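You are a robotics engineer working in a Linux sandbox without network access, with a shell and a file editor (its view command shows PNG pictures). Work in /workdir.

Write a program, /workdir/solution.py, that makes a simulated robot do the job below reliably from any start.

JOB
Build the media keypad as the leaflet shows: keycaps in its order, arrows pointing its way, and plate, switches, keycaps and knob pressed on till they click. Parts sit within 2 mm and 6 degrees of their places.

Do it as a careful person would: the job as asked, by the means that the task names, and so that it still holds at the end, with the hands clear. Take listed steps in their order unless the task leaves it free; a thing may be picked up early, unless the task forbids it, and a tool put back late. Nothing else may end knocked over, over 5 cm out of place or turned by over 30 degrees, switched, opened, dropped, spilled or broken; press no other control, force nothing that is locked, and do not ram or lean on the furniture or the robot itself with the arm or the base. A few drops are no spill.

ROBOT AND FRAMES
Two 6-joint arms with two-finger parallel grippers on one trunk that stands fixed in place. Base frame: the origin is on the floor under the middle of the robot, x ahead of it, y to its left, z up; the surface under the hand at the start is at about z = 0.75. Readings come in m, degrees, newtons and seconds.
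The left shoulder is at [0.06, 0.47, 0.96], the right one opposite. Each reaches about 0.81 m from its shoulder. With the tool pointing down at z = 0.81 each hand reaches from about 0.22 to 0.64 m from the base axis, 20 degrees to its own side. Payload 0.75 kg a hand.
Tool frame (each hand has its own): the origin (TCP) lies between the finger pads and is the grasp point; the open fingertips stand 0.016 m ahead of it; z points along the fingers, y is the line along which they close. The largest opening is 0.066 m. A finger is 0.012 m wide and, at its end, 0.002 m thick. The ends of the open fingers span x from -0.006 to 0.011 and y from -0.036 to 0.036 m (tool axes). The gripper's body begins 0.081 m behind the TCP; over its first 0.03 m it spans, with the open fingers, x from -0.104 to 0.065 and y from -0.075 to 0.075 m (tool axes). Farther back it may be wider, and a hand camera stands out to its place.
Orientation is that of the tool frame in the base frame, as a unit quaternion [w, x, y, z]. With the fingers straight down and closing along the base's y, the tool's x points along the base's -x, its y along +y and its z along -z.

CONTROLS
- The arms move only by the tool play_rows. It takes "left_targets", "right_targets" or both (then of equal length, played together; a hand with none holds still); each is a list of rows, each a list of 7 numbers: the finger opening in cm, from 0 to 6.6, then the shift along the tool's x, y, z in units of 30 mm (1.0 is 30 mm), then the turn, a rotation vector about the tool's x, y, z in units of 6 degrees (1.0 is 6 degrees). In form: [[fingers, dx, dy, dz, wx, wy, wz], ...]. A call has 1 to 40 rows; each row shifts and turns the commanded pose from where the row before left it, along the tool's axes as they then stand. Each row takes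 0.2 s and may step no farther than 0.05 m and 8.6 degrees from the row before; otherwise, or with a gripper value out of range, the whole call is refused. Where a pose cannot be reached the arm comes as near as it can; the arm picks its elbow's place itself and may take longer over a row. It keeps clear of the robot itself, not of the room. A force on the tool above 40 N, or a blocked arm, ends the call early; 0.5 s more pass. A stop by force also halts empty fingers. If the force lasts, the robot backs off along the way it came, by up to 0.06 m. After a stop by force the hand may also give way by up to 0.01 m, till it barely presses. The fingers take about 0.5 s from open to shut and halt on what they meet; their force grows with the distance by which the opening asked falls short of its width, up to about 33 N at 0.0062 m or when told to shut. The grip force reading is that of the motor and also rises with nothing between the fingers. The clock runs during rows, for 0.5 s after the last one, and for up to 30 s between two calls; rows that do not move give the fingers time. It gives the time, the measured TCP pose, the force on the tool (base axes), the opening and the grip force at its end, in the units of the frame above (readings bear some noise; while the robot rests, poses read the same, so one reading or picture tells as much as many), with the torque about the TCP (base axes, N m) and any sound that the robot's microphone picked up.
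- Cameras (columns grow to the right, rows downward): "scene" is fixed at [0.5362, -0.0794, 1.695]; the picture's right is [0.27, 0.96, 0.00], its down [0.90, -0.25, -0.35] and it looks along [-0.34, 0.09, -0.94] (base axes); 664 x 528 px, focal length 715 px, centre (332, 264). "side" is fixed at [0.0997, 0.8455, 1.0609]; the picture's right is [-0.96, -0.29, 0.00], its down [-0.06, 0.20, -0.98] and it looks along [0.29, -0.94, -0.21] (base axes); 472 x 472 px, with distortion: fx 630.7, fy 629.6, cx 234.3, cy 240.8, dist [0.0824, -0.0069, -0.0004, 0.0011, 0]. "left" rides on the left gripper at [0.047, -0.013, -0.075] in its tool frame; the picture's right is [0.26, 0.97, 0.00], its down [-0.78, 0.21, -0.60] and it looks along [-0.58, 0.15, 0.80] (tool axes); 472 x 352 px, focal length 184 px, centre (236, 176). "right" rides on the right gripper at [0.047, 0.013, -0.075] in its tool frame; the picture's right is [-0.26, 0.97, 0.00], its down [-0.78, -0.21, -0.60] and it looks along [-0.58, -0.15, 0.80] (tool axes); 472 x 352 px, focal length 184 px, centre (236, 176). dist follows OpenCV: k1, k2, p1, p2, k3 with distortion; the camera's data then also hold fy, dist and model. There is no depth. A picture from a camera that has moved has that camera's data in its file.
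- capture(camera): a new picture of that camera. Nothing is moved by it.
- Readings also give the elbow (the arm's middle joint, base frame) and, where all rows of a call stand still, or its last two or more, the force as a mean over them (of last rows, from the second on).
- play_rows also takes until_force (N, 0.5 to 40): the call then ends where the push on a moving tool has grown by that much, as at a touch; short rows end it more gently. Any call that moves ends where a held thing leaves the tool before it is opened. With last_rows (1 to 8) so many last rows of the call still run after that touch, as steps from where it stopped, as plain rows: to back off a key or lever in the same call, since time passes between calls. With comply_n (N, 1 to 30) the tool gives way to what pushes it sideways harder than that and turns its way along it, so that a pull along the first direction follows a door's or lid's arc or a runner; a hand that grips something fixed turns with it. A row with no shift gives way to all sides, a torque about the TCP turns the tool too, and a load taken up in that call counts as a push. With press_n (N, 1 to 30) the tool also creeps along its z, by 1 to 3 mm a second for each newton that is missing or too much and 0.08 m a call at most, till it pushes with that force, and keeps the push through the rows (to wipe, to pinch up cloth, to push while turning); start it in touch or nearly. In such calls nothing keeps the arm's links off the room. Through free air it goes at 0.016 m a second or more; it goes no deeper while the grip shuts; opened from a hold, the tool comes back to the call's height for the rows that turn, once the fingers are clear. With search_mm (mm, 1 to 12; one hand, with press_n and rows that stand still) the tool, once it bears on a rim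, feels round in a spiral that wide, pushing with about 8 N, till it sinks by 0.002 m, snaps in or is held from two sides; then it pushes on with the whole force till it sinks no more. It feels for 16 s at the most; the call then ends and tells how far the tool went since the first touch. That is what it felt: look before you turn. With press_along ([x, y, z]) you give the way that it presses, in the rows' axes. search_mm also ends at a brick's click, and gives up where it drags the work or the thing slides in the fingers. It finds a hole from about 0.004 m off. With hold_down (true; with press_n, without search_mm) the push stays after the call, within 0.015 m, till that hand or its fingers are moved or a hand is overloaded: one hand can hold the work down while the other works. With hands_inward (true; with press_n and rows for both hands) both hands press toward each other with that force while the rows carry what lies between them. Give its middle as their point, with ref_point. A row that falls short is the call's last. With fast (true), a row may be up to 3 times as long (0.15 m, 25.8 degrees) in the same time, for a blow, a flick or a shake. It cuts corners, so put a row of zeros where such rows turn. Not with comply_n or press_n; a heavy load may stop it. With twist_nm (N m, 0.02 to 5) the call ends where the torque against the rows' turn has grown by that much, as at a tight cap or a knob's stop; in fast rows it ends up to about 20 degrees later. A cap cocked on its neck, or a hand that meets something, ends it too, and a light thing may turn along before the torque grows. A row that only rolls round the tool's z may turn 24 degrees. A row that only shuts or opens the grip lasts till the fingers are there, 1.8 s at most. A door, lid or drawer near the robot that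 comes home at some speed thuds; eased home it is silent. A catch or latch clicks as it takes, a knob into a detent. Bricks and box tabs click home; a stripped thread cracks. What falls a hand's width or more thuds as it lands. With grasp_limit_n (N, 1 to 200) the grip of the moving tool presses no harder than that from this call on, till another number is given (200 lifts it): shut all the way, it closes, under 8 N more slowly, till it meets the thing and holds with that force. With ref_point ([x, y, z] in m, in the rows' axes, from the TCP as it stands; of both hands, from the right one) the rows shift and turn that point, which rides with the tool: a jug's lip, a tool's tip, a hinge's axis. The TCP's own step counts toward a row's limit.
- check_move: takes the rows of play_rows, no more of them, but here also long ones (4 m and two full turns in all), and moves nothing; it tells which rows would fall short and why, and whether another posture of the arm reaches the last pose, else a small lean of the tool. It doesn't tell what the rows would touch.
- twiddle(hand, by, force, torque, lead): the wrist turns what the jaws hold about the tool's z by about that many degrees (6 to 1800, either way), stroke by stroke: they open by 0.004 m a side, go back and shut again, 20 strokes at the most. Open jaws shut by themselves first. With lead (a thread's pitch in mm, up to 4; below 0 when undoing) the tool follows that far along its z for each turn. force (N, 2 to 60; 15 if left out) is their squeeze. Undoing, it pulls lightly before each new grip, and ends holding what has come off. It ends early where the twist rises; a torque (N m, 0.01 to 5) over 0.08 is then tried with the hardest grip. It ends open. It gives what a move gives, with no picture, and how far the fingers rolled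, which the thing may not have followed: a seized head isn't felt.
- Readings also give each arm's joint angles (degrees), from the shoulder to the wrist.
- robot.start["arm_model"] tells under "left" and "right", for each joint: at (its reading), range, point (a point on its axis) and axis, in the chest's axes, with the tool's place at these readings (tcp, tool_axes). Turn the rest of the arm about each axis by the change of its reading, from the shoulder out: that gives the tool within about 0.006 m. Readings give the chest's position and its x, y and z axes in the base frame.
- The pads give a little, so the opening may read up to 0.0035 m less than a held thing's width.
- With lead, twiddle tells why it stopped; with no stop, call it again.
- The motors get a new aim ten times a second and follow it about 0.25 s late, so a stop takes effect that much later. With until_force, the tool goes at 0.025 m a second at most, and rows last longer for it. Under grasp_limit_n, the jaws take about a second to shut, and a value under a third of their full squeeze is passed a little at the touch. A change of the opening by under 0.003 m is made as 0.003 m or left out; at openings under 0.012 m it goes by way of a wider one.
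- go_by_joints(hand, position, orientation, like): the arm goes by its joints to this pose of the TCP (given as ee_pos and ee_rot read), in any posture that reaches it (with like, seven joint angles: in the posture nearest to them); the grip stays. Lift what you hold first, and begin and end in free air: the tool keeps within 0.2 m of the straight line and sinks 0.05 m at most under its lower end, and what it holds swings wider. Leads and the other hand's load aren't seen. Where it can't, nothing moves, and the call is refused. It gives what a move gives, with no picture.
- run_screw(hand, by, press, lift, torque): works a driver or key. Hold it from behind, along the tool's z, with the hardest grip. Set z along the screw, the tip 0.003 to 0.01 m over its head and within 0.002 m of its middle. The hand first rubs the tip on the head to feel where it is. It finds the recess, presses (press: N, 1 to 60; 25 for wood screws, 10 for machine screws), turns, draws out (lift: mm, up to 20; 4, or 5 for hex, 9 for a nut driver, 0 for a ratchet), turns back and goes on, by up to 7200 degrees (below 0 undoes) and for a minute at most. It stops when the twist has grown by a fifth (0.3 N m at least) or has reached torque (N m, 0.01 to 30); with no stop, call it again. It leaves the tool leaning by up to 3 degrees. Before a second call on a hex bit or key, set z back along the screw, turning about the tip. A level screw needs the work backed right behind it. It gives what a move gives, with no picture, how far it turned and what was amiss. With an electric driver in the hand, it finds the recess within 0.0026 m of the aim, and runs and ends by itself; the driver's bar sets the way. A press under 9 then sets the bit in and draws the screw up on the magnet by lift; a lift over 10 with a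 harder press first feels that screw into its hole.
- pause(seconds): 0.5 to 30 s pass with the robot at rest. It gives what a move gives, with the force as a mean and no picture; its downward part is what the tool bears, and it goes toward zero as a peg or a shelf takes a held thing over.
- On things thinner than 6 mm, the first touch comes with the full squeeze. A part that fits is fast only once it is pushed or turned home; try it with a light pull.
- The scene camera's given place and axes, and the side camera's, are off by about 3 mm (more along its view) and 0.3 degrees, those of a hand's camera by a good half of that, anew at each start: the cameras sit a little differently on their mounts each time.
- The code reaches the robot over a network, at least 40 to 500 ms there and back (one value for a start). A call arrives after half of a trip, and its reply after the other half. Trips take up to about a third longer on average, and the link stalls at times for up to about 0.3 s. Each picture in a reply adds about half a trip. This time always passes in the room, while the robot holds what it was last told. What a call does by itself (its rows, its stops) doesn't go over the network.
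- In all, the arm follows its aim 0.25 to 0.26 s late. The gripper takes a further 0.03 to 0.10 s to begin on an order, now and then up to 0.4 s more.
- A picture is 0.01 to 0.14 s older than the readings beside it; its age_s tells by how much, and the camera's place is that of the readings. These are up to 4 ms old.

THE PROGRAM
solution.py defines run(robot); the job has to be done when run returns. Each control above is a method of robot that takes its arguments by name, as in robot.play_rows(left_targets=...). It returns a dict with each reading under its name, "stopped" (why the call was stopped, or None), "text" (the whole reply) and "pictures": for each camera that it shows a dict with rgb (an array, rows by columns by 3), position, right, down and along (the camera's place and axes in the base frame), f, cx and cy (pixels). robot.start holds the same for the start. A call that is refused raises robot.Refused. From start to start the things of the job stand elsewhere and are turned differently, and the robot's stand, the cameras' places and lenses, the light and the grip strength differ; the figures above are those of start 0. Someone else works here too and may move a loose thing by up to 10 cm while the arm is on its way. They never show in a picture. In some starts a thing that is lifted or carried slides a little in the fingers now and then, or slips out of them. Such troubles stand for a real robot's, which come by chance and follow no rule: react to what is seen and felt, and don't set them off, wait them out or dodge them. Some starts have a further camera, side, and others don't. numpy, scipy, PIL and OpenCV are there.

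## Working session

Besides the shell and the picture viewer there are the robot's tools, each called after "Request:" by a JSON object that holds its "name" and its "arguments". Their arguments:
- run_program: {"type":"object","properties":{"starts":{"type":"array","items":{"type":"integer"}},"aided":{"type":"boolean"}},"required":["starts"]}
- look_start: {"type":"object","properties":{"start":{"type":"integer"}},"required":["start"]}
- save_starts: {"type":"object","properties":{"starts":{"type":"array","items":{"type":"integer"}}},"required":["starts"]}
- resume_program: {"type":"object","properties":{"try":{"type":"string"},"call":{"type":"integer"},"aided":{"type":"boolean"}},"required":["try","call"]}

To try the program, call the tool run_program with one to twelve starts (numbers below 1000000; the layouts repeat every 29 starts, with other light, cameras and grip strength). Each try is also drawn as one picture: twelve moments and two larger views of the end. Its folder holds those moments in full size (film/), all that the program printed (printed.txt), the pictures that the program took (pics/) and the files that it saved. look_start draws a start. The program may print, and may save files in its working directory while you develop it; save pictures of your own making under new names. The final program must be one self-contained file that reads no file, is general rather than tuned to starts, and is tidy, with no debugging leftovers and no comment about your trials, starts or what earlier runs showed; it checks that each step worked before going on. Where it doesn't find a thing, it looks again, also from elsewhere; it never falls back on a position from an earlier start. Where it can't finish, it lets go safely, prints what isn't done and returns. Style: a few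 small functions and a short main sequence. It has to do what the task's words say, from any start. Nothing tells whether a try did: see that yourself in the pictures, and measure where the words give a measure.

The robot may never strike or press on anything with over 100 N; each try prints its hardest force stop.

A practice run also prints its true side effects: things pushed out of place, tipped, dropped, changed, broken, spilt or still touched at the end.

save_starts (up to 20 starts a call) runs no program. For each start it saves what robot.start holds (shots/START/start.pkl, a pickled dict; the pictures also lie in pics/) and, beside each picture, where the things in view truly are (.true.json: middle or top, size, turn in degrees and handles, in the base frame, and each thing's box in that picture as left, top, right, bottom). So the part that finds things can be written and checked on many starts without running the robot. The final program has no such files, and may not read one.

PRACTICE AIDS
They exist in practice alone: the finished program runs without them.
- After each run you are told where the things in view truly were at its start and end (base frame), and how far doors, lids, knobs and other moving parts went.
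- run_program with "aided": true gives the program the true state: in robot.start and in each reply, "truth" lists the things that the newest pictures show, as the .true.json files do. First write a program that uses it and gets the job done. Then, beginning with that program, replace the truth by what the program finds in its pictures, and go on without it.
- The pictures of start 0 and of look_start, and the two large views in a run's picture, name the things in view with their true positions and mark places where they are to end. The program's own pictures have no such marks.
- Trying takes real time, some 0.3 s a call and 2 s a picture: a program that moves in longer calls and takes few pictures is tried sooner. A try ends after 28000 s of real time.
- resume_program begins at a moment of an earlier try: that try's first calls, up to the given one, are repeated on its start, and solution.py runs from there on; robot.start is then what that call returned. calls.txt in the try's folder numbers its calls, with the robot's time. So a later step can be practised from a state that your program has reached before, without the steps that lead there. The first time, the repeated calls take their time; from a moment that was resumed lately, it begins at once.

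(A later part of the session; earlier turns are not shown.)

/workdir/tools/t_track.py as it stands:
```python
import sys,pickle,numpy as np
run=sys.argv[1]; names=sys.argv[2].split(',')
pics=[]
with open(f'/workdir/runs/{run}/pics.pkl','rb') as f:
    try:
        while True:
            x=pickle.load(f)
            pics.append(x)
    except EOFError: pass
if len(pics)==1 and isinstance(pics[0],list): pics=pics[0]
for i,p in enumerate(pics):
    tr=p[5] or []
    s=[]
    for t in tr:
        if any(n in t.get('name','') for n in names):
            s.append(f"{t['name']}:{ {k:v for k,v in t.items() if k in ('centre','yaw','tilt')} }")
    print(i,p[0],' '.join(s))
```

```bash
cd /workdir; ls runs/073_start366; cat runs/073_start366/out.txt | tail -80; cat tools/t_fb*.py | head -120; cat exp/trace.py; cat exp/drop.py; cat exp/e27.py
```

```text
calls.txt
ck114.pkl
ck135.pkl
ck156.pkl
ck177.pkl
ck198.pkl
ck219.pkl
ck240.pkl
ck50.pkl
ck79.pkl
film
film.png
out.txt
pics
pics.pkl
printed.txt
solution.py
    > choose_big_grasp #156 t273  plate False 0
    < choose_big_grasp 103.937 0 [3.5 0.0 16.3 0.0 180.0 0.0] 46 [0. 0. 0.]
    > measure_big #156 t273  plate
     measure_big pic19 q0.25 [2.3 -7.2 0.2 0.3 0.1 0.2]
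     measure_big pic19 q0.25 [0.7 6.9 0.1 -0.4 0.2 -0.3]
     TROUBLE the plate is no longer where it was
 > recover #160 t282 
  > free_hands #160 t282 
  > find_big #162 t285  plate
   > survey #162 t285 
   < survey 
  > survey #173 t311 
  < survey 
 > fit_plate #177 t320 
  > back_on_stands #177 t320  plate
   > take_big #177 t320  plate
    > choose_big_grasp #177 t320  plate True 0
    < choose_big_grasp 103.502 0 [69.7 3.5 17.0 -127.3 127.3 0.0] 20.300 [0.1 0.  0. ]
    > choose_big_grasp #177 t320  plate False 0
    < choose_big_grasp 104.101 0 [3.5 0.0 16.3 0.0 180.0 0.0] 46 [0. 0. 0.]
    > measure_big #177 t320  plate
     measure_big pic23 q0.15 [2.1 1.8 0.5 0.3 0.1 0.1]
     measure_big pic23 q0.14 [0.9 0.4 1.5 -0.1 0.3 -0.5]
     TROUBLE the plate is no longer where it was
 > recover #181 t328 
  > free_hands #181 t328 
  > find_big #183 t332  plate
   > survey #183 t332 
   < survey 
  > survey #194 t359 
  < survey 
 > fit_plate #198 t367 
  > back_on_stands #198 t367  plate
   > take_big #198 t367  plate
    > choose_big_grasp #198 t367  plate True 0
    < choose_big_grasp 103.247 0 [69.7 3.5 17.0 -127.3 127.3 0.0] 20.300 [0.1 0.  0. ]
    > choose_big_grasp #198 t367  plate False 0
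    < choose_big_grasp 103.848 0 [3.5 0.0 16.3 0.0 180.0 0.0] 46 [0. 0. 0.]
    > measure_big #198 t367  plate
     measure_big pic27 q0.27 [-1.3 -6.8 0.1 0.4 -0.3 -0.4]
     measure_big pic27 q0.26 [0.8 7.4 0.4 -0.3 0.3 -0.6]
     TROUBLE the plate is no longer where it was
 > recover #202 t376 
  > free_hands #202 t376 
  > find_big #204 t379  plate
   > survey #204 t379 
   < survey 
  > survey #215 t406 
  < survey 
 > fit_plate #219 t415 
  > back_on_stands #219 t415  plate
   > take_big #219 t415  plate
    > choose_big_grasp #219 t415  plate True 0
    < choose_big_grasp 103.366 0 [69.7 3.5 17.0 -127.3 127.3 0.0] 20.300 [0.1 0.  0. ]
    > choose_big_grasp #219 t415  plate False 0
    < choose_big_grasp 103.962 0 [3.5 0.0 16.3 0.0 180.0 0.0] 46 [0. 0. 0.]
    > measure_big #219 t415  plate
     measure_big pic31 q0.26 [-1.7 -8.3 0.5 0.1 0.0 0.0]
     measure_big pic31 q0.26 [0.5 7.6 0.1 -0.3 0.3 -0.5]
     TROUBLE the plate is no longer where it was
 > recover #223 t423 
  > free_hands #223 t423 
  > find_big #225 t427  plate
   > survey #225 t427 
   < survey 
  > survey #236 t454 
  < survey 
 > fit_plate #240 t463 
  > back_on_stands #240 t463  plate
   > take_big #240 t463  plate
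    > choose_big_grasp #240 t463  plate True 0
    < choose_big_grasp 103.471 0 [69.7 3.5 17.0 -127.3 127.3 0.0] 20.300 [0.1 0.  0. ]
    > choose_big_grasp #240 t463  plate False 0
    < choose_big_grasp 104.068 0 [3.5 0.0 16.3 0.0 180.0 0.0] 46 [0. 0. 0.]
    > measure_big #240 t463  plate
     measure_big pic35 q0.26 [-1.4 -8.0 -0.5 -0.5 -0.1 -0.1]
     measure_big pic35 q0.26 [-3.3 7.8 -0.6 0.4 -0.1 0.3]
     TROUBLE the plate is no longer where it was
 > free_hands #244 t472 
 end #252 t486 cpu 101 pics 36
from dv import *
import glob
from multiprocessing import Pool
def one(d):
    P=pickle.load(open(d+'/pics.pkl','rb')); out=[]
    for i,(tag,pic,C,T,w,truth,fits,side) in enumerate(P):
        if tag=='measure_big' and truth and fits and P[i-2][0]=='find_big':
            e,g,p=fits[0]; name='switch plate' if len(e)==len(PLATE_EDGES) else 'circuit' if len(e)==len(CIRCUIT_EDGES) else 'case'
            t=[t for t in truth if name in t['name']]
            if t: t=t[0]; c=lambda p:(carry(p,[0,0,{'circuit':.0103,'case':.0125}.get(name,.0025)])-t['centre'])*1000; out.append('%s %d %s guess %s T%.0f fit %s T%.0f yaw %.1f true T%s'%(d[-2:],i,name,c(g).round(1),tilt_of(g)/DEG,c(p).round(1),tilt_of(p)/DEG,wrap(yaw_of(p)-t['yaw']*DEG)/DEG,t['tilt']))
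    return out
for d in sorted(glob.glob(f'/workdir/runs/{sys.argv[1]}*')): print('\n'.join(one(d)))
from dv import *
import glob
from multiprocessing import Pool
jobs=[]
for d in sorted(glob.glob(f'/workdir/runs/{sys.argv[1]}*')):
    P=pickle.load(open(d+'/pics.pkl','rb')); seen=set()
    for i,(tag,pic,C,T,w,truth,fits,side) in enumerate(P):
        if tag=='scene' and truth and i and '62' not in d:
            for name in ('switch plate','circuit'):
                t=[t for t in truth if name in t['name']]
                if t and t[0]['tilt']>2:
                    t=t[0]; key=(name,round(t['centre'][0]*100),round(t['centre'][1]*100),round(t['tilt']/4))
                    if key not in seen: seen.add(key); jobs.append((d[-2:],i,name,t,pic,P[0][1]))
def one(j):
    s,i,name,t,pic,first=j; B,_=find_board(View(first)); v=View(pic); find_paints(v,B); E=PLATE_EDGES if 'plate' in name else CIRCUIT_EDGES; t0=time.process_time()
    F=[(q,p,roll) for roll in (-40,-22,0,22,40) for p,q in spot_long_part(v,B,E,10,roll*DEG)]
    pickle.dump((F,B,t,pic),open(f'/workdir/tmp/fb_{s}_{i}_{name[:3]}.pkl','wb'))
    inside = at_height(along_outline(oblong(150, 36), 5), np.median(E[:, 2]) / MM)
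    good=lambda p:gap(p[:3,3],t['centre'])<.016 and abs(wrap(yaw_of(p)-t['yaw']*DEG,np.pi))<.1
    d=lambda f:'q%.2f cov%.2f gr%.2f r%d T%d'%(f[0],sample(v.cover,v.project(carry(f[1],inside))).mean(),sample(v.shares[...,1],v.project(carry(f[1],inside))).mean(),f[2],tilt_of(f[1])/DEG) if f else '-'
    m=lambda c:max([f for f in F if c(f[1])],key=lambda f:f[0],default=None)
    return '%s %d %s T%d: right %s | wrong %s  %.0fs'%(s,i,name[:5],t['tilt'],d(m(good)),d(m(lambda p:not good(p))),time.process_time()-t0)
for l in Pool(2).imap(one,jobs): print(l)
from dv import *
import glob
ims=[]
for a in sys.argv[2:]:
    s,i=a.split(':'); d=glob.glob(f'/workdir/runs/{sys.argv[1]}_start{s}')[0]; P=pickle.load(open(d+'/pics.pkl','rb'))
    I=[k for k,p in enumerate(P) if p[0]=='find_big' or p[0]=='survey' and p[7]!='scene'] if i=='f' else [int(i)]
    for k in I[-2:]:
        tag,pic,C,T,w,truth,fits,side=P[k]
        b=[t for t in truth if any(k in t['name'] for k in ('circuit','switch plate','case'))]
        print(s,k,tag,' '.join('%s(%.0f %.0f %.0f y%.0f t%s)'%(t['name'].split()[-1][:5],*(np.array(t['centre'])*1000),t['yaw'],t.get('tilt')) for t in b))
        im=(255*(pic['rgb']/255.)**.8)[...,::-1].astype(np.uint8).copy(); cv2.putText(im,'%s %d'%(s,k),(3,16),0,.6,(0,255,255),2); ims.append(cv2.resize(im,None,fx=.85,fy=.85,interpolation=cv2.INTER_AREA))
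mont(ims,4,'/workdir/tmp/a.png')
from dv import *
import glob,re
from multiprocessing import Pool
st=pickle.load(open('/workdir/shots/0/start.pkl','rb'))
jobs=[]
for r in sys.argv[1:]:
  for d in sorted(glob.glob(f'/workdir/runs/{r}*')):
    if not glob.glob(d+'/ck*.pkl') or '62' in d: continue
    P=pickle.load(open(d+'/pics.pkl','rb')); names=re.findall(r'> find_big #\d+ t\d+ +(\w+)',open(d+'/out.txt').read()); seen=set()
    I=[i for i,p in enumerate(P[:-1]) if p[0]=='scene' and P[i+1][7]!='scene' and P[i+1][0] in('survey','find_big')]
    for i,name in zip(I,names):
        t=[t for t in P[i][5] if {'plate':'switch plate'}.get(name,name) in t['name']]
        if t and name!='case' and t[0]['tilt']<45 and name!='keypad':
            t=t[0]; key=(name,round(t['centre'][0]*100),round(t['centre'][1]*100),round(t['tilt']/4))
            if key not in seen: seen.add(key); jobs.append((d,i,name,t,P[i],P[i+1]))
def one(j):
    d,i,name,t,sc,cl=j; S=pickle.load(open(sorted(glob.glob(d+'/ck*.pkl'),key=lambda f:(len(f),f))[0],'rb'))
    b=Bench(types.SimpleNamespace(start=st)); b.board=S['board']; b.leaflet=S['leaflet']
    for p,q in zip((b.circuit,b.plate,b.keypad),S['parts']): p.pose,p.home=q['pose'],q['home']
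    part=b.plate if name=='plate' else b.circuit; part.lost=True
    if name=='plate': b.circuit.pose=raised(b.keypad.pose,19)
    v=View(sc[1]); t0=time.process_time(); part.pose,second=b.spot_big(v,part)
    e=lambda p:'%s T%d y%d'%(((carry(p,[0,0,.01 if name!='plate' else .0025])-t['centre'])*1000).round(),tilt_of(p)/DEG,wrap(yaw_of(p)-t['yaw']*DEG)/DEG)
    out='%s %d %s T%d scene %s'%(d[14:].replace('_start','/'),i,name,t['tilt'],e(part.pose)+' 2nd '+e(second))
    part.pose=next((g for g in (part.pose,second) if gap(g[:3,3],t['centre'])<.02),part.pose)
    a=b.left; a.width=cl[4]; close=View(cl[1],cl[2],[carry(inv(cl[2])@cl[3],finger_corners(s,cl[4])) for s in(-1,1)])
    p,q=fit_leaning(v,close,part)
    find_paints(close,b.board); green=close.shares[...,PAINTS.index('green')]; paint=green if part is b.circuit else close.cover-green
    px=close.project(carry(p,at_height(along_outline(oblong(150,36),5),np.median(part.edges[:,2])/MM))); op=sample(close.open,px)
    return out+' close %s q%.2f paint %.2f seen %.2f %.0fs'%(e(p),q,(sample(paint,px)*op).sum()/(op.sum()+1),op.mean(),time.process_time()-t0)
for l in Pool(2).imap(one,jobs): print(l)
from dv import *
import glob,re
from multiprocessing import Pool
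st=pickle.load(open('/workdir/shots/0/start.pkl','rb'))
jobs=[]
for r in sys.argv[1:]:
  for d in sorted(glob.glob(f'/workdir/runs/{r}*')):
    if not glob.glob(d+'/ck*.pkl') or '62' in d: continue
    P=pickle.load(open(d+'/pics.pkl','rb')); names=re.findall(r'> find_big #\d+ t\d+ +(\w+)',open(d+'/out.txt').read()); seen=set()
    I=[i for i,p in enumerate(P[:-1]) if p[0]=='scene' and P[i+1][7]!='scene' and P[i+1][0] in('survey','find_big')]
    for i,name in zip(I,names):
        t=[t for t in P[i][5] if {'plate':'switch plate'}.get(name,name) in t['name']]
        if t and name!='case' and t[0]['tilt']<45 and name!='keypad':
            t=t[0]; key=(name,round(t['centre'][0]*100),round(t['centre'][1]*100),round(t['tilt']/4))
            if key not in seen: seen.add(key); jobs.append((d,i,name,t,P[i],P[i+1]))
def one(j):
    d,i,name,t,sc,cl=j; S=pickle.load(open(sorted(glob.glob(d+'/ck*.pkl'),key=lambda f:(len(f),f))[0],'rb'))
    b=Bench(types.SimpleNamespace(start=st)); b.board=S['board']; b.leaflet=S['leaflet']
    for p,q in zip((b.circuit,b.plate,b.keypad),S['parts']): p.pose,p.home=q['pose'],q['home']
    part=b.plate if name=='plate' else b.circuit; part.lost=True
    if name=='plate': b.circuit.pose=raised(b.keypad.pose,19)
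    v=View(sc[1]); t0=time.process_time(); part.pose,second=b.spot_big(v,part)
    e=lambda p:'%s T%d y%d'%(((carry(p,[0,0,.01 if name!='plate' else .0025])-t['centre'])*1000).round(),tilt_of(p)/DEG,wrap(yaw_of(p)-t['yaw']*DEG)/DEG)
    out='%s %d %s T%d scene %s'%(d[14:].replace('_start','/'),i,name,t['tilt'],e(part.pose)+' 2nd '+e(second))
    part.pose=next((g for g in (part.pose,second) if gap(g[:3,3],t['centre'])<.02),part.pose)
    return out+' %.0fs'%(time.process_time()-t0)
for l in Pool(2).imap(one,jobs): print(l)
import pickle, sys, time, traceback, functools
np.set_printoptions(precision=2, suppress=True, linewidth=200)
OUT = open('out.txt', 'w', buffering=1); DEPTH = [0]; PICS = []; MOVES = []; STATE = dict(troubles=0, cap=2600, most=9, tag='')
class Enough(Exception): pass
def say(*a): print(' ' * DEPTH[0], *a, file=OUT)
def fmt(T): return '[%s]' % ' '.join('%.1f' % v for v in np.r_[T[:3, 3] / MM, rotation_vector(T) / DEG])
def brief(v):
    if isinstance(v, (Kind, Big)): return v.name
    if isinstance(v, Arm): return v.side
    if isinstance(v, Thing): return 'Thing(%s %s%s)' % (v.kind and v.kind.name, (v.point / MM).round(), '' if v.pose is None else ' T%d' % (tilt_of(v.pose) / DEG))
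    if isinstance(v, np.ndarray): return fmt(v) if v.shape == (4, 4) else str(v.round(1)) if v.shape == (3,) else str(v.shape)
    if isinstance(v, float): return '%.3f' % v
    if isinstance(v, tuple): return ' '.join(map(brief, v))
    return '' if isinstance(v, (Bench, View, Relief, list)) else str(v)
class Spy:
    def __init__(s, robot): s.r = robot; s.n = 0; s.t = 0; s.truth = None; s.start = robot.start; s.Refused = robot.Refused
    def __getattr__(s, name):
        def call(**k):
            if s.n > STATE['cap'] or STATE['troubles'] > STATE['most']: raise Enough('enough')
            try: r = getattr(s.r, name)(**k)
            except s.Refused as e: s.n += 1; say('!! refused', name, str(e)[:150]); raise
            s.n += 1; s.t = r.get('time', s.t)
            if name == 'capture':
                s.truth = r.get('truth'); s.pic = r['pictures'][k['camera']]
                if k['camera'] == 'scene': PICS.append(('scene', s.pic, camera_pose(s.pic), None, None, s.truth, [], 'scene'))
            odd = [l for l in r['text'].split('\n') if 'heard' in l or 'short' in l]
            if odd or r.get('stopped'): say('!!', s.n, odd, r.get('stopped'), r.get('left_wrist_force'))
            return r
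        return call
def traced(name, owner=None):
    f = getattr(owner, name) if owner else globals()[name]
    @functools.wraps(f)
    def g(*a, **k):
        say('>', name, '#%d t%.0f' % (SPY.n, SPY.t), brief(tuple(x for x in a if not isinstance(x, np.ndarray)))); DEPTH[0] += 1; STATE['tag'] = name
        if name in CHECKPOINTS: checkpoint(a[0])
        try: r = f(*a, **k)
        except Trouble as e:
            if not hasattr(e, 'said'): say('TROUBLE', e); print('#%d' % SPY.n, e); e.said = 1; STATE['troubles'] += 1
            raise
        finally: DEPTH[0] -= 1
        if r is not None: say('<', name, brief(r))
        elif name == 'inspect': say('<', brief(a[1]), a[1] in a[0].loose)
        elif name == 'survey': say('<', ' '.join(str((t.point[:2] / MM).round()) + PAINTS[np.argmax(t.paints[:-1])][:3] for t in a[0].loose))
        return r
    setattr(owner, name, g) if owner else globals().__setitem__(name, g)
CHECKPOINTS = ('fit_small', 'fit_plate', 'fit_circuit_board')
def checkpoint(b):
    idx = lambda k: KINDS.index(k) if k else None
    pickle.dump(dict(arms=[{k: v for k, v in vars(a).items() if k not in ('robot', 'part')} for a in b.arms], board=b.board, leaflet=b.leaflet,
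        parts=[vars(p) for p in (b.circuit, b.plate, b.keypad)], big=[p.name for p in b.big], loose=[(t.point, t.paints, idx(t.kind), t.pose) for t in b.loose]), open('ck%d.pkl' % SPY.n, 'wb'))
def restore(robot, name):
    S = pickle.load(open('/workdir/runs/' + name, 'rb')); b = Bench.__new__(Bench); b.robot = robot
    b.arms = b.left, b.right = Arm.__new__(Arm), Arm.__new__(Arm)
    for a, d in zip(b.arms, S['arms']): a.shunned = []; vars(a).update(d); a.robot = robot; a.part = None; a.read(robot.start)
    b.board, b.leaflet = S['board'], S['leaflet']; parts = b.circuit, b.plate, b.keypad = [Big(**{k: v for k, v in d.items() if k != "littered"}) for d in S["parts"]]; b.big = [p for p in parts if p.name in S['big']]
    b.wary, b.tips = False, 0; b.loose = [Thing(p, q, None if k is None else KINDS[k], T) for p, q, k, T in S['loose']]
    return b
for n in '''inspect look_over_table pick_up set_down choose_grasp choose_any_grasp move_into_the_open make_room measure_big find_big lay_down move_big put_on_pins
 back_on_stands press_on has_entered lower fit_circuit_board fit_plate insert fit_small calibrate recover free_hands put_right tip_off take_big choose_big_grasp'''.split():
    if n in globals(): traced(n)
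traced('survey', Bench); traced('get_ready', Bench)
locate_ = locate
def locate(view, edges, guess, spread, frame=None):
    pose, q = locate_(view, edges, guess, spread, frame); who = sys._getframe(1).f_code.co_name
    say(who, 'pic%d q%.2f' % (len(PICS) - 1, q), fmt(inv(guess) @ pose)); PICS[-1][6].append((edges, guess, pose))
    return pose, q
readings_ = readings
def readings(views, *a):
    r = readings_(views, *a); s = sorted(r, key=lambda x: -x[0]); say('pic%d' % (len(PICS) - 1), ' | '.join('%s %.2f T%d' % (k.name[:6], s, tilt_of(p) / DEG) for s, k, p in s[:5]))
    if r: PICS[-1][6].append((s[0][1].edges, s[0][2], s[0][2]))
    return r
look_ = Arm.look
def look(a):
    v = look_(a); PICS.append((STATE.get('tag'), SPY.pic, v.pose, a.pose, a.width, SPY.truth, [], a.side)); return v
Arm.look = look
slide_ = Arm.slide
def slide(a, goal, step=15 * MM):
    slide_(a, goal, step)
    if step < 4 * MM: say('slide', fmt(inv(goal) @ a.pose), 'F', a.force)
Arm.slide = slide
settle_ = Arm.settle
def settle(a, goal, *r):
    n = SPY.n; settle_(a, goal, *r); say('settle', SPY.n - n, fmt(inv(goal) @ a.pose))
Arm.settle = settle
push_ = Arm.push
def push(a, rest, force, rows=4):
    push_(a, rest, force, rows); say('push', force, fmt(inv(a.true_pose(rest)) @ a.pose), 'F', a.force)
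Arm.push = push
grip_ = Arm.set_grip
def set_grip(a, width, **k):
    grip_(a, width, **k)
    if width == 0: say('width', a.width)
Arm.set_grip = set_grip
seat_ = look_at_seat
def look_at_seat(bench, seat, give):
    pose = seat_(bench, seat, give); a = bench.left; say('seen', (inv(pose @ seat) @ a.pose @ a.held)[:3, 3] / MM, 'hold %.1f' % (carry(inv(a.held), FINGERTIP)[2] / MM)); return pose
main_ = run
def run(robot):
    global SPY
    SPY = Spy(robot)
    try: globals().get('main', main_)(SPY)
    except (Trouble, Enough) as e: print('GAVE UP', e)
    except Exception: say(traceback.format_exc()); print(traceback.format_exc().strip().split('\n')[-1])
    say('end #%d t%.0f cpu %.0f pics %d' % (SPY.n, SPY.t, time.process_time(), len(PICS))); print('end #%d' % SPY.n)
    pickle.dump(PICS, open('pics.pkl', 'wb'))
import os, re
START = int(re.search(r'start(\d+)', os.getcwd())[1]); RNG = np.random.default_rng(START); COUNT = {}
travel_ = travel
def travel(arm, goal, relief):
    who = sys._getframe(1).f_code.co_name; name = arm.part and arm.part.name
    if who in ('insert', 'lay_down') and name:
        COUNT[name] = COUNT.get(name, 0) + 1
        if DROPS.get(name) == COUNT[name]:
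            if who == 'insert':
                travel_(arm, goal @ shift([RNG.uniform(-25, 25) * MM * (RNG.random() < .7), RNG.normal() * 5 * MM, 0]), relief)
                arm.slide(raised(arm.pose, -RNG.uniform(0, 14)))
            else:
                arm.play([arm.aim_for(arm.joints + RNG.uniform(.3, 1) * (arm.joints_for(goal) - arm.joints))])
            arm.grip = arm.width + 10 * MM; arm.play([arm.aim] * 2); say('DROPPED', name)
            raise Stopped('dropped ' + name)
    travel_(arm, goal, relief)
DROPS = {'plate': 1, **({'circuit board': 1} if START == 59 or START > 400 and START % 3 == 0 else {})}
def main(robot):
    b = Bench(robot)
    for step in (Bench.get_ready, fit_circuit_board, fit_plate): attempt(b, step, [])
    print('PLATE OK', b.left.clicks); b.park(*b.arms)
```

```bash
cd /workdir; cat src/k_handle.py; sed -n 1,80p runs/073_start366/out.txt | grep -n "find_big\|TROUBLE\|survey" ; cat tools/dv.py; cd tools; python3 t_track.py 073_start366 plate,circuit,case | head -30
```

```text
# ---------------------------------------------------------------- looking at small parts and moving them

def look_at(bench, arm, point, distance, earlier=()):
    """A view of the point with the fingers this far from it, from another side than the earlier views."""
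    relief = bench.relief()
    yaw, lean = np.mgrid[0:360:15, -40:41:20].reshape(2, -1) * DEG
    poses = np.concatenate([pointing_down(point, yaw, lean) @ shift(np.array([x, 0, -distance]) * MM) for x in (-8, -45)])
    sights = unit((poses @ arm.true_mount())[:, :3, 3] - point)
    cost = abs(arm.joints_for(poses) - arm.joints).max(1) + 100 * ~arm.reaches(poses) + np.repeat([0, 4], len(yaw))
    cost -= relief.room(carry(raised(poses, -10), hand_points(45 * MM)))
    cost += 8 * np.maximum(0, np.arccos(sights[:, 2]) - (45 if earlier else 25) * DEG)
    for view in earlier:
        cost += 8 * np.maximum(0, 35 * DEG - np.arccos(np.clip(sights @ unit(view.pose[:3, 3] - point), -1, 1)))
    arm.grip = 45 * MM
    travel(arm, poses[np.argmin(cost)], relief)
    return arm.look()


def inspect(bench, thing):
    """Finds out what the thing is and how it lies, or strikes it from the list."""
    left, right = [gap(thing.point, arm.shoulder) for arm in bench.arms]
    arm = bench.use(bench.left if left < max(0.58, right) else bench.right)
    floors = [bench.board] + [raised(bench.board, 6.2)] * bench.over_rack(thing.point)
    views = [bench.note_loose(look_at(bench, arm, thing.point, 50), thing.point)]
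    while thing in bench.loose and len(views) < 4:
        views.append(bench.note_loose(look_at(bench, arm, thing.point, 50, views), thing.point))
        found = [reading for floor in floors for reading in readings(views, floor, thing.point, [thing.kind] if thing.kind else KINDS)]
        for kind in {kind for _, kind, _ in found if PROPPED in kind.rests}:
            found += propped_readings(views, bench.board, thing.point, kind)
        score, kind, pose = max(found, key=lambda reading: reading[0], default=(0, None, None))
        if score < 0.3:
            break
        rivals = [rival for rival, other, lie in found
                  if other is not kind or lie[:3, 2] @ pose[:3, 2] < 0.95 or abs(lie[2, 3] - pose[2, 3]) > 4 * MM]
        if len(views) == 4 or score > max(rivals, default=0) + 0.1:
            thing.kind, thing.pose, thing.point = kind, pose, centre(kind, pose)
            return
    bench.loose = [other for other in bench.loose if other is not thing]


def overviews(bench, arms):
    """Pictures of the whole table, each searched for loose parts: the scene camera's, then those of these hands."""
    yield bench.survey()
    for arm in arms:
        for x, y in itertools.product((-230, -100, 30) if arm is bench.left else (290, 160), (-55, 55)):
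            yield bench.note_loose(look_at(bench, bench.use(arm), carry(bench.board, np.array([x, y, 0]) * MM), 100))


def find(bench, kind, count=1):
    """A loose part of this kind whose pose is known. It looks on till it has seen `count` of them."""
    for _ in itertools.chain([None], overviews(bench, bench.arms)):
        for _ in range(20):
            known, unknown = [[thing for thing in bench.loose if thing.kind is wanted] for wanted in (kind, None)]
            if len(known) >= count and known[-1].pose is not None:
                return known[-1]
            if len(known) >= count:
                inspect(bench, known[-1])
            elif unknown:               # glare can hide a colour, so it may be any of them
                inspect(bench, max(unknown, key=lambda thing: resemblance(kind, thing.paints)))
    raise Missing(f"a {kind.name} is missing")


def measure_held(arm, view):
    """Brings the pose of the held small part up to date from this picture, and checks which way its mark points."""
    arm.check_hold()
    kind, guess, fits = arm.part, arm.pose @ arm.held, []
    frame = moved_to(arm.pose, centre(kind, guess))
    for swings, spread, doubt in (([0], (1.5, 0.7, 1, 2, 4, 2), 0), ([-20, 0, 20], (3, 1, 2, 3, 6, 3), 0.05)):
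        for swing, (turned, alias) in itertools.product(swings, enumerate(kind.aliases)):
            pose, quality = locate(view, kind.edges, frame @ about(Y, swing * DEG) @ inv(frame) @ guess @ alias, spread, frame)
            fits.append((quality - doubt - 0.04 * bool(turned), pose))
        score, pose = max(fits, key=lambda fit: fit[0])
        if score > 0.3:
            break
    arm.held = inv(arm.pose) @ pose


def reach_for(bench, arm, thing, grasp, width):
    """Puts the open fingers around the part; gives the part's pose as it was seen last."""
    arm.grip = width + 10 * MM
    travel(bench.use(arm), backed(thing.pose @ grasp, APPROACH), bench.relief())
    view = bench.note_loose(arm.look(), thing.point)
    pose, quality = locate(view, thing.kind.edges, thing.pose, (2.5, 2.5, 0.2, 1, 1, 3), shift(thing.point))
    if quality < 0.15 or thing not in bench.loose:
        raise Trouble(f"the {thing.kind.name} is no longer where it was")
    arm.grip, goal = width, pose @ grasp
    arm.shunned.append(goal)
    arm.slide(backed(goal, 15), 5 * MM)
    arm.settle(backed(goal, 12), goal[:3, 2], MM)
    arm.slide(goal, 3 * MM)
    if np.linalg.norm((goal - arm.pose)[:3, 3]) > 1.2 * MM:
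        arm.play([arm.aim + np.clip(arm.joints_for(goal) - arm.joints, -0.5 * DEG, 0.5 * DEG)])
    bench.loose.remove(thing)
    return pose


def pick_up(bench, arm, thing, grasp):
    kind = thing.kind
    arm.take(kind, reach_for(bench, arm, thing, grasp, opening(kind)), kind.width, kind.middle * MM * Z)
    arm.slide(raised(backed(arm.pose, 10), 20))
    measure_held(arm, arm.look())


def set_down(bench, arm):
    """Sets the held part down on a free spot, turned as far toward upright as the hand can; gives it as a loose thing."""
    kind, held, relief = arm.part, arm.held, bench.relief()
    slant = np.arctan2(held[0, 2], -held[2, 2]) / DEG
    tool = Regrasps(bench, kind, relief).best_placing(bench.arms.index(arm), slant)
    pose = grounded(kind, shift(tool[:3, 3] - centre(kind, tool @ held)) @ tool @ held, MAT_Z)
    goal = pose @ inv(held)
    travel(arm, raised(backed(goal, 12), 12), relief)
    arm.slide(backed(goal, 10))
    arm.settle(backed(goal, 6), goal[:3, 2], MM)
    arm.check_hold()
    arm.slide(backed(goal, -1), 2 * MM)
    arm.release()
    bench.loose.append(Thing(centre(kind, pose), None, kind))
    arm.slide(backed(goal, APPROACH))
    return bench.loose[-1]


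def move_into_the_open(bench, thing, arm, grasp, width):
    """Carries a hemmed-in part to a free spot as it lies."""
    pose = reach_for(bench, arm, thing, grasp, width)
    arm.set_grip(0)
    level = flat(*centre(thing.kind, pose), np.arctan2(-arm.pose[0, 1], arm.pose[1, 1]))
    width, corners = max(arm.width / MM, 9), carry(inv(level) @ pose, thing.kind.corners)
    arm.take(replace(thing.kind, width=width, middle=0, rests=(0,), corners=corners), level, width, corners.mean(0))
    arm.slide(raised(backed(arm.pose, 10), 20))
    set_down(bench, arm).kind = thing.kind


def make_room(bench, thing, worth):
    """Moves the part, or else a neighbour, into the open if that takes less effort than `worth`; tells whether it did."""
    near = sorted(bench.loose, key=lambda other: gap(other.point, thing.point))
    for other in [other for other in near if gap(other.point, thing.point) < 45 * MM]:
        if other.pose is None:
            inspect(bench, other)
        if other not in bench.loose:
            return True
        arm, grasp, cost, width = choose_any_grasp(bench, other)
        if cost < worth:
            move_into_the_open(bench, other, arm, grasp, width)
            return True
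    return False


def fetch(bench, kind, seat):
    """Gets a part of this kind upright into the left hand; gives the tool's pose that would seat it."""
    for moves in range(12):
        thing = find(bench, kind)
        arm, grasp, cost = choose_grasp(bench, thing, bench.keypad.pose @ seat, 3 * moves)
        if cost > 18 + 3 * moves and make_room(bench, thing, cost - 6):
            continue
        if cost == np.inf:
            raise Missing(f"no hand can get at the {kind.name}")
        pick_up(bench, arm, thing, grasp)
        if arm is bench.left and carry(inv(arm.held), FINGERTIP)[2] / MM > kind.hold - 3.5:
            tools = [tool for tool in seated_tools(bench, seat) if strain(arm, tool) < np.inf]
            if tools:
                return min(tools, key=lambda tool: strain(arm, tool))
        set_down(bench, arm)
    raise Trouble(f"the {kind.name} would not come upright")


51:    TROUBLE the left arm was stopped: stopped in row 8 (left hand): the held thing left the tool; the commanded pose is now the measured one
54:  > find_big #99 t142  plate
55:   > survey #99 t142 
56:   < survey 
57:  > survey #110 t169 
58:  < survey 
69:     TROUBLE the plate is no longer where it was
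72:  > find_big #120 t189  plate
73:   > survey #120 t189 
74:   < survey 
75:  > survey #131 t216 
76:  < survey 
from lib import *
import pickle,types,sys,time
from mont import mont
np.set_printoptions(precision=2,suppress=True,linewidth=170)
def arms(log):
    A={}
    for h in ('left','right'):
        A[h]=Arm(types.SimpleNamespace(start=log['start']),h); A[h].error=log['err'][h]
    return A
def bgr(v): return np.ascontiguousarray(v.image[...,::-1].clip(0,255).astype(np.uint8))
def zoom(pic,c,r,size):
    s=size/(2*r); M=np.array([[s,0,-s*(c[0]-.5-r)-.5],[0,s,-s*(c[1]-.5-r)-.5]])
    im=cv2.warpAffine(np.ascontiguousarray(pic[...,::-1]).clip(0,255).astype(np.uint8),M,(size,size),flags=cv2.INTER_CUBIC)
    return im,lambda p:(np.asarray(p)-c+r)*s
def dots(im,P,col=(255,0,255),r=1):
    for p in P: cv2.circle(im,(int(p[0]*8-4),int(p[1]*8-4)),r*8,col,-1,cv2.LINE_AA,3)
0 scene keypad case:{'centre': [0.279, 0.146, 0.774], 'yaw': 45.0, 'tilt': 0} keypad circuit board:{'centre': [0.385, 0.355, 0.779], 'yaw': -90.0, 'tilt': 0} switch plate:{'centre': [0.295, 0.355, 0.771], 'yaw': -90.0, 'tilt': 0}
1 measure_big keypad case:{'centre': [0.279, 0.146, 0.774], 'yaw': 45.0, 'tilt': 0} keypad circuit board:{'centre': [0.385, 0.355, 0.779], 'yaw': -90.0, 'tilt': 0} switch plate:{'centre': [0.295, 0.355, 0.771], 'yaw': -90.0, 'tilt': 0}
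2 measure_big keypad case:{'centre': [0.279, 0.146, 0.774], 'yaw': 45.0, 'tilt': 0} keypad circuit board:{'centre': [0.385, 0.355, 0.779], 'yaw': -90.0, 'tilt': 0} switch plate:{'centre': [0.295, 0.355, 0.771], 'yaw': -90.0, 'tilt': 0}
3 lay_down keypad case:{'centre': [0.279, 0.146, 0.774], 'yaw': 45.0, 'tilt': 0} keypad circuit board:{'centre': [0.278, 0.147, 0.798], 'yaw': -135.0, 'tilt': 2} switch plate:{'centre': [0.295, 0.355, 0.771], 'yaw': -90.0, 'tilt': 0}
4 measure_big keypad case:{'centre': [0.279, 0.146, 0.774], 'yaw': 45.0, 'tilt': 0} keypad circuit board:{'centre': [0.279, 0.146, 0.79], 'yaw': -135.0, 'tilt': 0} switch plate:{'centre': [0.295, 0.355, 0.771], 'yaw': -90.0, 'tilt': 0}
5 measure_big keypad case:{'centre': [0.279, 0.146, 0.774], 'yaw': 45.0, 'tilt': 0} keypad circuit board:{'centre': [0.279, 0.146, 0.79], 'yaw': -135.0, 'tilt': 0} switch plate:{'centre': [0.295, 0.355, 0.771], 'yaw': -90.0, 'tilt': 0}
6 measure_big keypad case:{'centre': [0.279, 0.146, 0.774], 'yaw': 45.0, 'tilt': 0} keypad circuit board:{'centre': [0.279, 0.146, 0.79], 'yaw': -135.0, 'tilt': 0} switch plate:{'centre': [0.295, 0.355, 0.771], 'yaw': -90.0, 'tilt': 0}
7 measure_big keypad case:{'centre': [0.279, 0.146, 0.774], 'yaw': 45.0, 'tilt': 0} keypad circuit board:{'centre': [0.279, 0.146, 0.79], 'yaw': -135.0, 'tilt': 0} switch plate:{'centre': [0.295, 0.355, 0.771], 'yaw': -90.0, 'tilt': 0}
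8 scene keypad case:{'centre': [0.279, 0.146, 0.774], 'yaw': 45.0, 'tilt': 0} keypad circuit board:{'centre': [0.279, 0.146, 0.79], 'yaw': -135.0, 'tilt': 0} switch plate:{'centre': [0.273, 0.173, 0.781], 'yaw': -135.0, 'tilt': 52}
9 survey keypad case:{'centre': [0.279, 0.146, 0.774], 'yaw': 45.0, 'tilt': 0} keypad circuit board:{'centre': [0.279, 0.146, 0.79], 'yaw': -135.0, 'tilt': 0} switch plate:{'centre': [0.273, 0.173, 0.781], 'yaw': -135.0, 'tilt': 52}
10 scene keypad case:{'centre': [0.279, 0.146, 0.774], 'yaw': 45.0, 'tilt': 0} keypad circuit board:{'centre': [0.279, 0.146, 0.79], 'yaw': -135.0, 'tilt': 0} switch plate:{'centre': [0.273, 0.173, 0.781], 'yaw': -135.0, 'tilt': 52}
11 measure_big keypad case:{'centre': [0.279, 0.146, 0.774], 'yaw': 45.0, 'tilt': 0} keypad circuit board:{'centre': [0.279, 0.146, 0.79], 'yaw': -135.0, 'tilt': 0} switch plate:{'centre': [0.273, 0.173, 0.781], 'yaw': -135.0, 'tilt': 52}
12 scene keypad case:{'centre': [0.279, 0.146, 0.774], 'yaw': 45.0, 'tilt': 0} keypad circuit board:{'centre': [0.279, 0.146, 0.79], 'yaw': -135.0, 'tilt': 0} switch plate:{'centre': [0.273, 0.173, 0.781], 'yaw': -135.0, 'tilt': 52}
13 survey keypad case:{'centre': [0.279, 0.146, 0.774], 'yaw': 45.0, 'tilt': 0} keypad circuit board:{'centre': [0.279, 0.146, 0.79], 'yaw': -135.0, 'tilt': 0} switch plate:{'centre': [0.273, 0.173, 0.781], 'yaw': -135.0, 'tilt': 52}
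14 scene keypad case:{'centre': [0.279, 0.146, 0.774], 'yaw': 45.0, 'tilt': 0} keypad circuit board:{'centre': [0.279, 0.146, 0.79], 'yaw': -135.0, 'tilt': 0} switch plate:{'centre': [0.273, 0.173, 0.781], 'yaw': -135.0, 'tilt': 52}
15 measure_big keypad case:{'centre': [0.279, 0.146, 0.774], 'yaw': 45.0, 'tilt': 0} keypad circuit board:{'centre': [0.279, 0.146, 0.79], 'yaw': -135.0, 'tilt': 0} switch plate:{'centre': [0.273, 0.173, 0.781], 'yaw': -135.0, 'tilt': 52}
16 scene keypad case:{'centre': [0.279, 0.146, 0.774], 'yaw': 45.0, 'tilt': 0} keypad circuit board:{'centre': [0.279, 0.146, 0.79], 'yaw': -135.0, 'tilt': 0} switch plate:{'centre': [0.273, 0.173, 0.781], 'yaw': -135.0, 'tilt': 52}
17 survey keypad case:{'centre': [0.279, 0.146, 0.774], 'yaw': 45.0, 'tilt': 0} keypad circuit board:{'centre': [0.279, 0.146, 0.79], 'yaw': -135.0, 'tilt': 0} switch plate:{'centre': [0.273, 0.173, 0.781], 'yaw': -135.0, 'tilt': 52}
18 scene keypad case:{'centre': [0.279, 0.146, 0.774], 'yaw': 45.0, 'tilt': 0} keypad circuit board:{'centre': [0.279, 0.146, 0.79], 'yaw': -135.0, 'tilt': 0} switch plate:{'centre': [0.273, 0.173, 0.781], 'yaw': -135.0, 'tilt': 52}
19 measure_big keypad case:{'centre': [0.279, 0.146, 0.774], 'yaw': 45.0, 'tilt': 0} keypad circuit board:{'centre': [0.279, 0.146, 0.79], 'yaw': -135.0, 'tilt': 0} switch plate:{'centre': [0.273, 0.173, 0.781], 'yaw': -135.0, 'tilt': 52}
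20 scene keypad case:{'centre': [0.279, 0.146, 0.774], 'yaw': 45.0, 'tilt': 0} keypad circuit board:{'centre': [0.279, 0.146, 0.79], 'yaw': -135.0, 'tilt': 0} switch plate:{'centre': [0.273, 0.173, 0.781], 'yaw': -135.0, 'tilt': 52}
21 survey keypad case:{'centre': [0.279, 0.146, 0.774], 'yaw': 45.0, 'tilt': 0} keypad circuit board:{'centre': [0.279, 0.146, 0.79], 'yaw': -135.0, 'tilt': 0} switch plate:{'centre': [0.273, 0.173, 0.781], 'yaw': -135.0, 'tilt': 52}
22 scene keypad case:{'centre': [0.279, 0.146, 0.774], 'yaw': 45.0, 'tilt': 0} keypad circuit board:{'centre': [0.279, 0.146, 0.79], 'yaw': -135.0, 'tilt': 0} switch plate:{'centre': [0.273, 0.173, 0.781], 'yaw': -135.0, 'tilt': 52}
23 measure_big keypad case:{'centre': [0.279, 0.146, 0.774], 'yaw': 45.0, 'tilt': 0} keypad circuit board:{'centre': [0.279, 0.146, 0.79], 'yaw': -135.0, 'tilt': 0} switch plate:{'centre': [0.273, 0.173, 0.781], 'yaw': -135.0, 'tilt': 52}
24 scene keypad case:{'centre': [0.279, 0.146, 0.774], 'yaw': 45.0, 'tilt': 0} keypad circuit board:{'centre': [0.279, 0.146, 0.79], 'yaw': -135.0, 'tilt': 0} switch plate:{'centre': [0.273, 0.173, 0.781], 'yaw': -135.0, 'tilt': 52}
25 survey keypad case:{'centre': [0.279, 0.146, 0.774], 'yaw': 45.0, 'tilt': 0} keypad circuit board:{'centre': [0.279, 0.146, 0.79], 'yaw': -135.0, 'tilt': 0} switch plate:{'centre': [0.273, 0.173, 0.781], 'yaw': -135.0, 'tilt': 52}
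26 scene keypad case:{'centre': [0.279, 0.146, 0.774], 'yaw': 45.0, 'tilt': 0} keypad circuit board:{'centre': [0.279, 0.146, 0.79], 'yaw': -135.0, 'tilt': 0} switch plate:{'centre': [0.273, 0.173, 0.781], 'yaw': -135.0, 'tilt': 52}
27 measure_big keypad case:{'centre': [0.279, 0.146, 0.774], 'yaw': 45.0, 'tilt': 0} keypad circuit board:{'centre': [0.279, 0.146, 0.79], 'yaw': -135.0, 'tilt': 0} switch plate:{'centre': [0.273, 0.173, 0.781], 'yaw': -135.0, 'tilt': 52}
28 scene keypad case:{'centre': [0.279, 0.146, 0.774], 'yaw': 45.0, 'tilt': 0} keypad circuit board:{'centre': [0.279, 0.146, 0.79], 'yaw': -135.0, 'tilt': 0} switch plate:{'centre': [0.273, 0.173, 0.781], 'yaw': -135.0, 'tilt': 52}
29 survey keypad case:{'centre': [0.279, 0.146, 0.774], 'yaw': 45.0, 'tilt': 0} keypad circuit board:{'centre': [0.279, 0.146, 0.79], 'yaw': -135.0, 'tilt': 0} switch plate:{'centre': [0.273, 0.173, 0.781], 'yaw': -135.0, 'tilt': 52}
```

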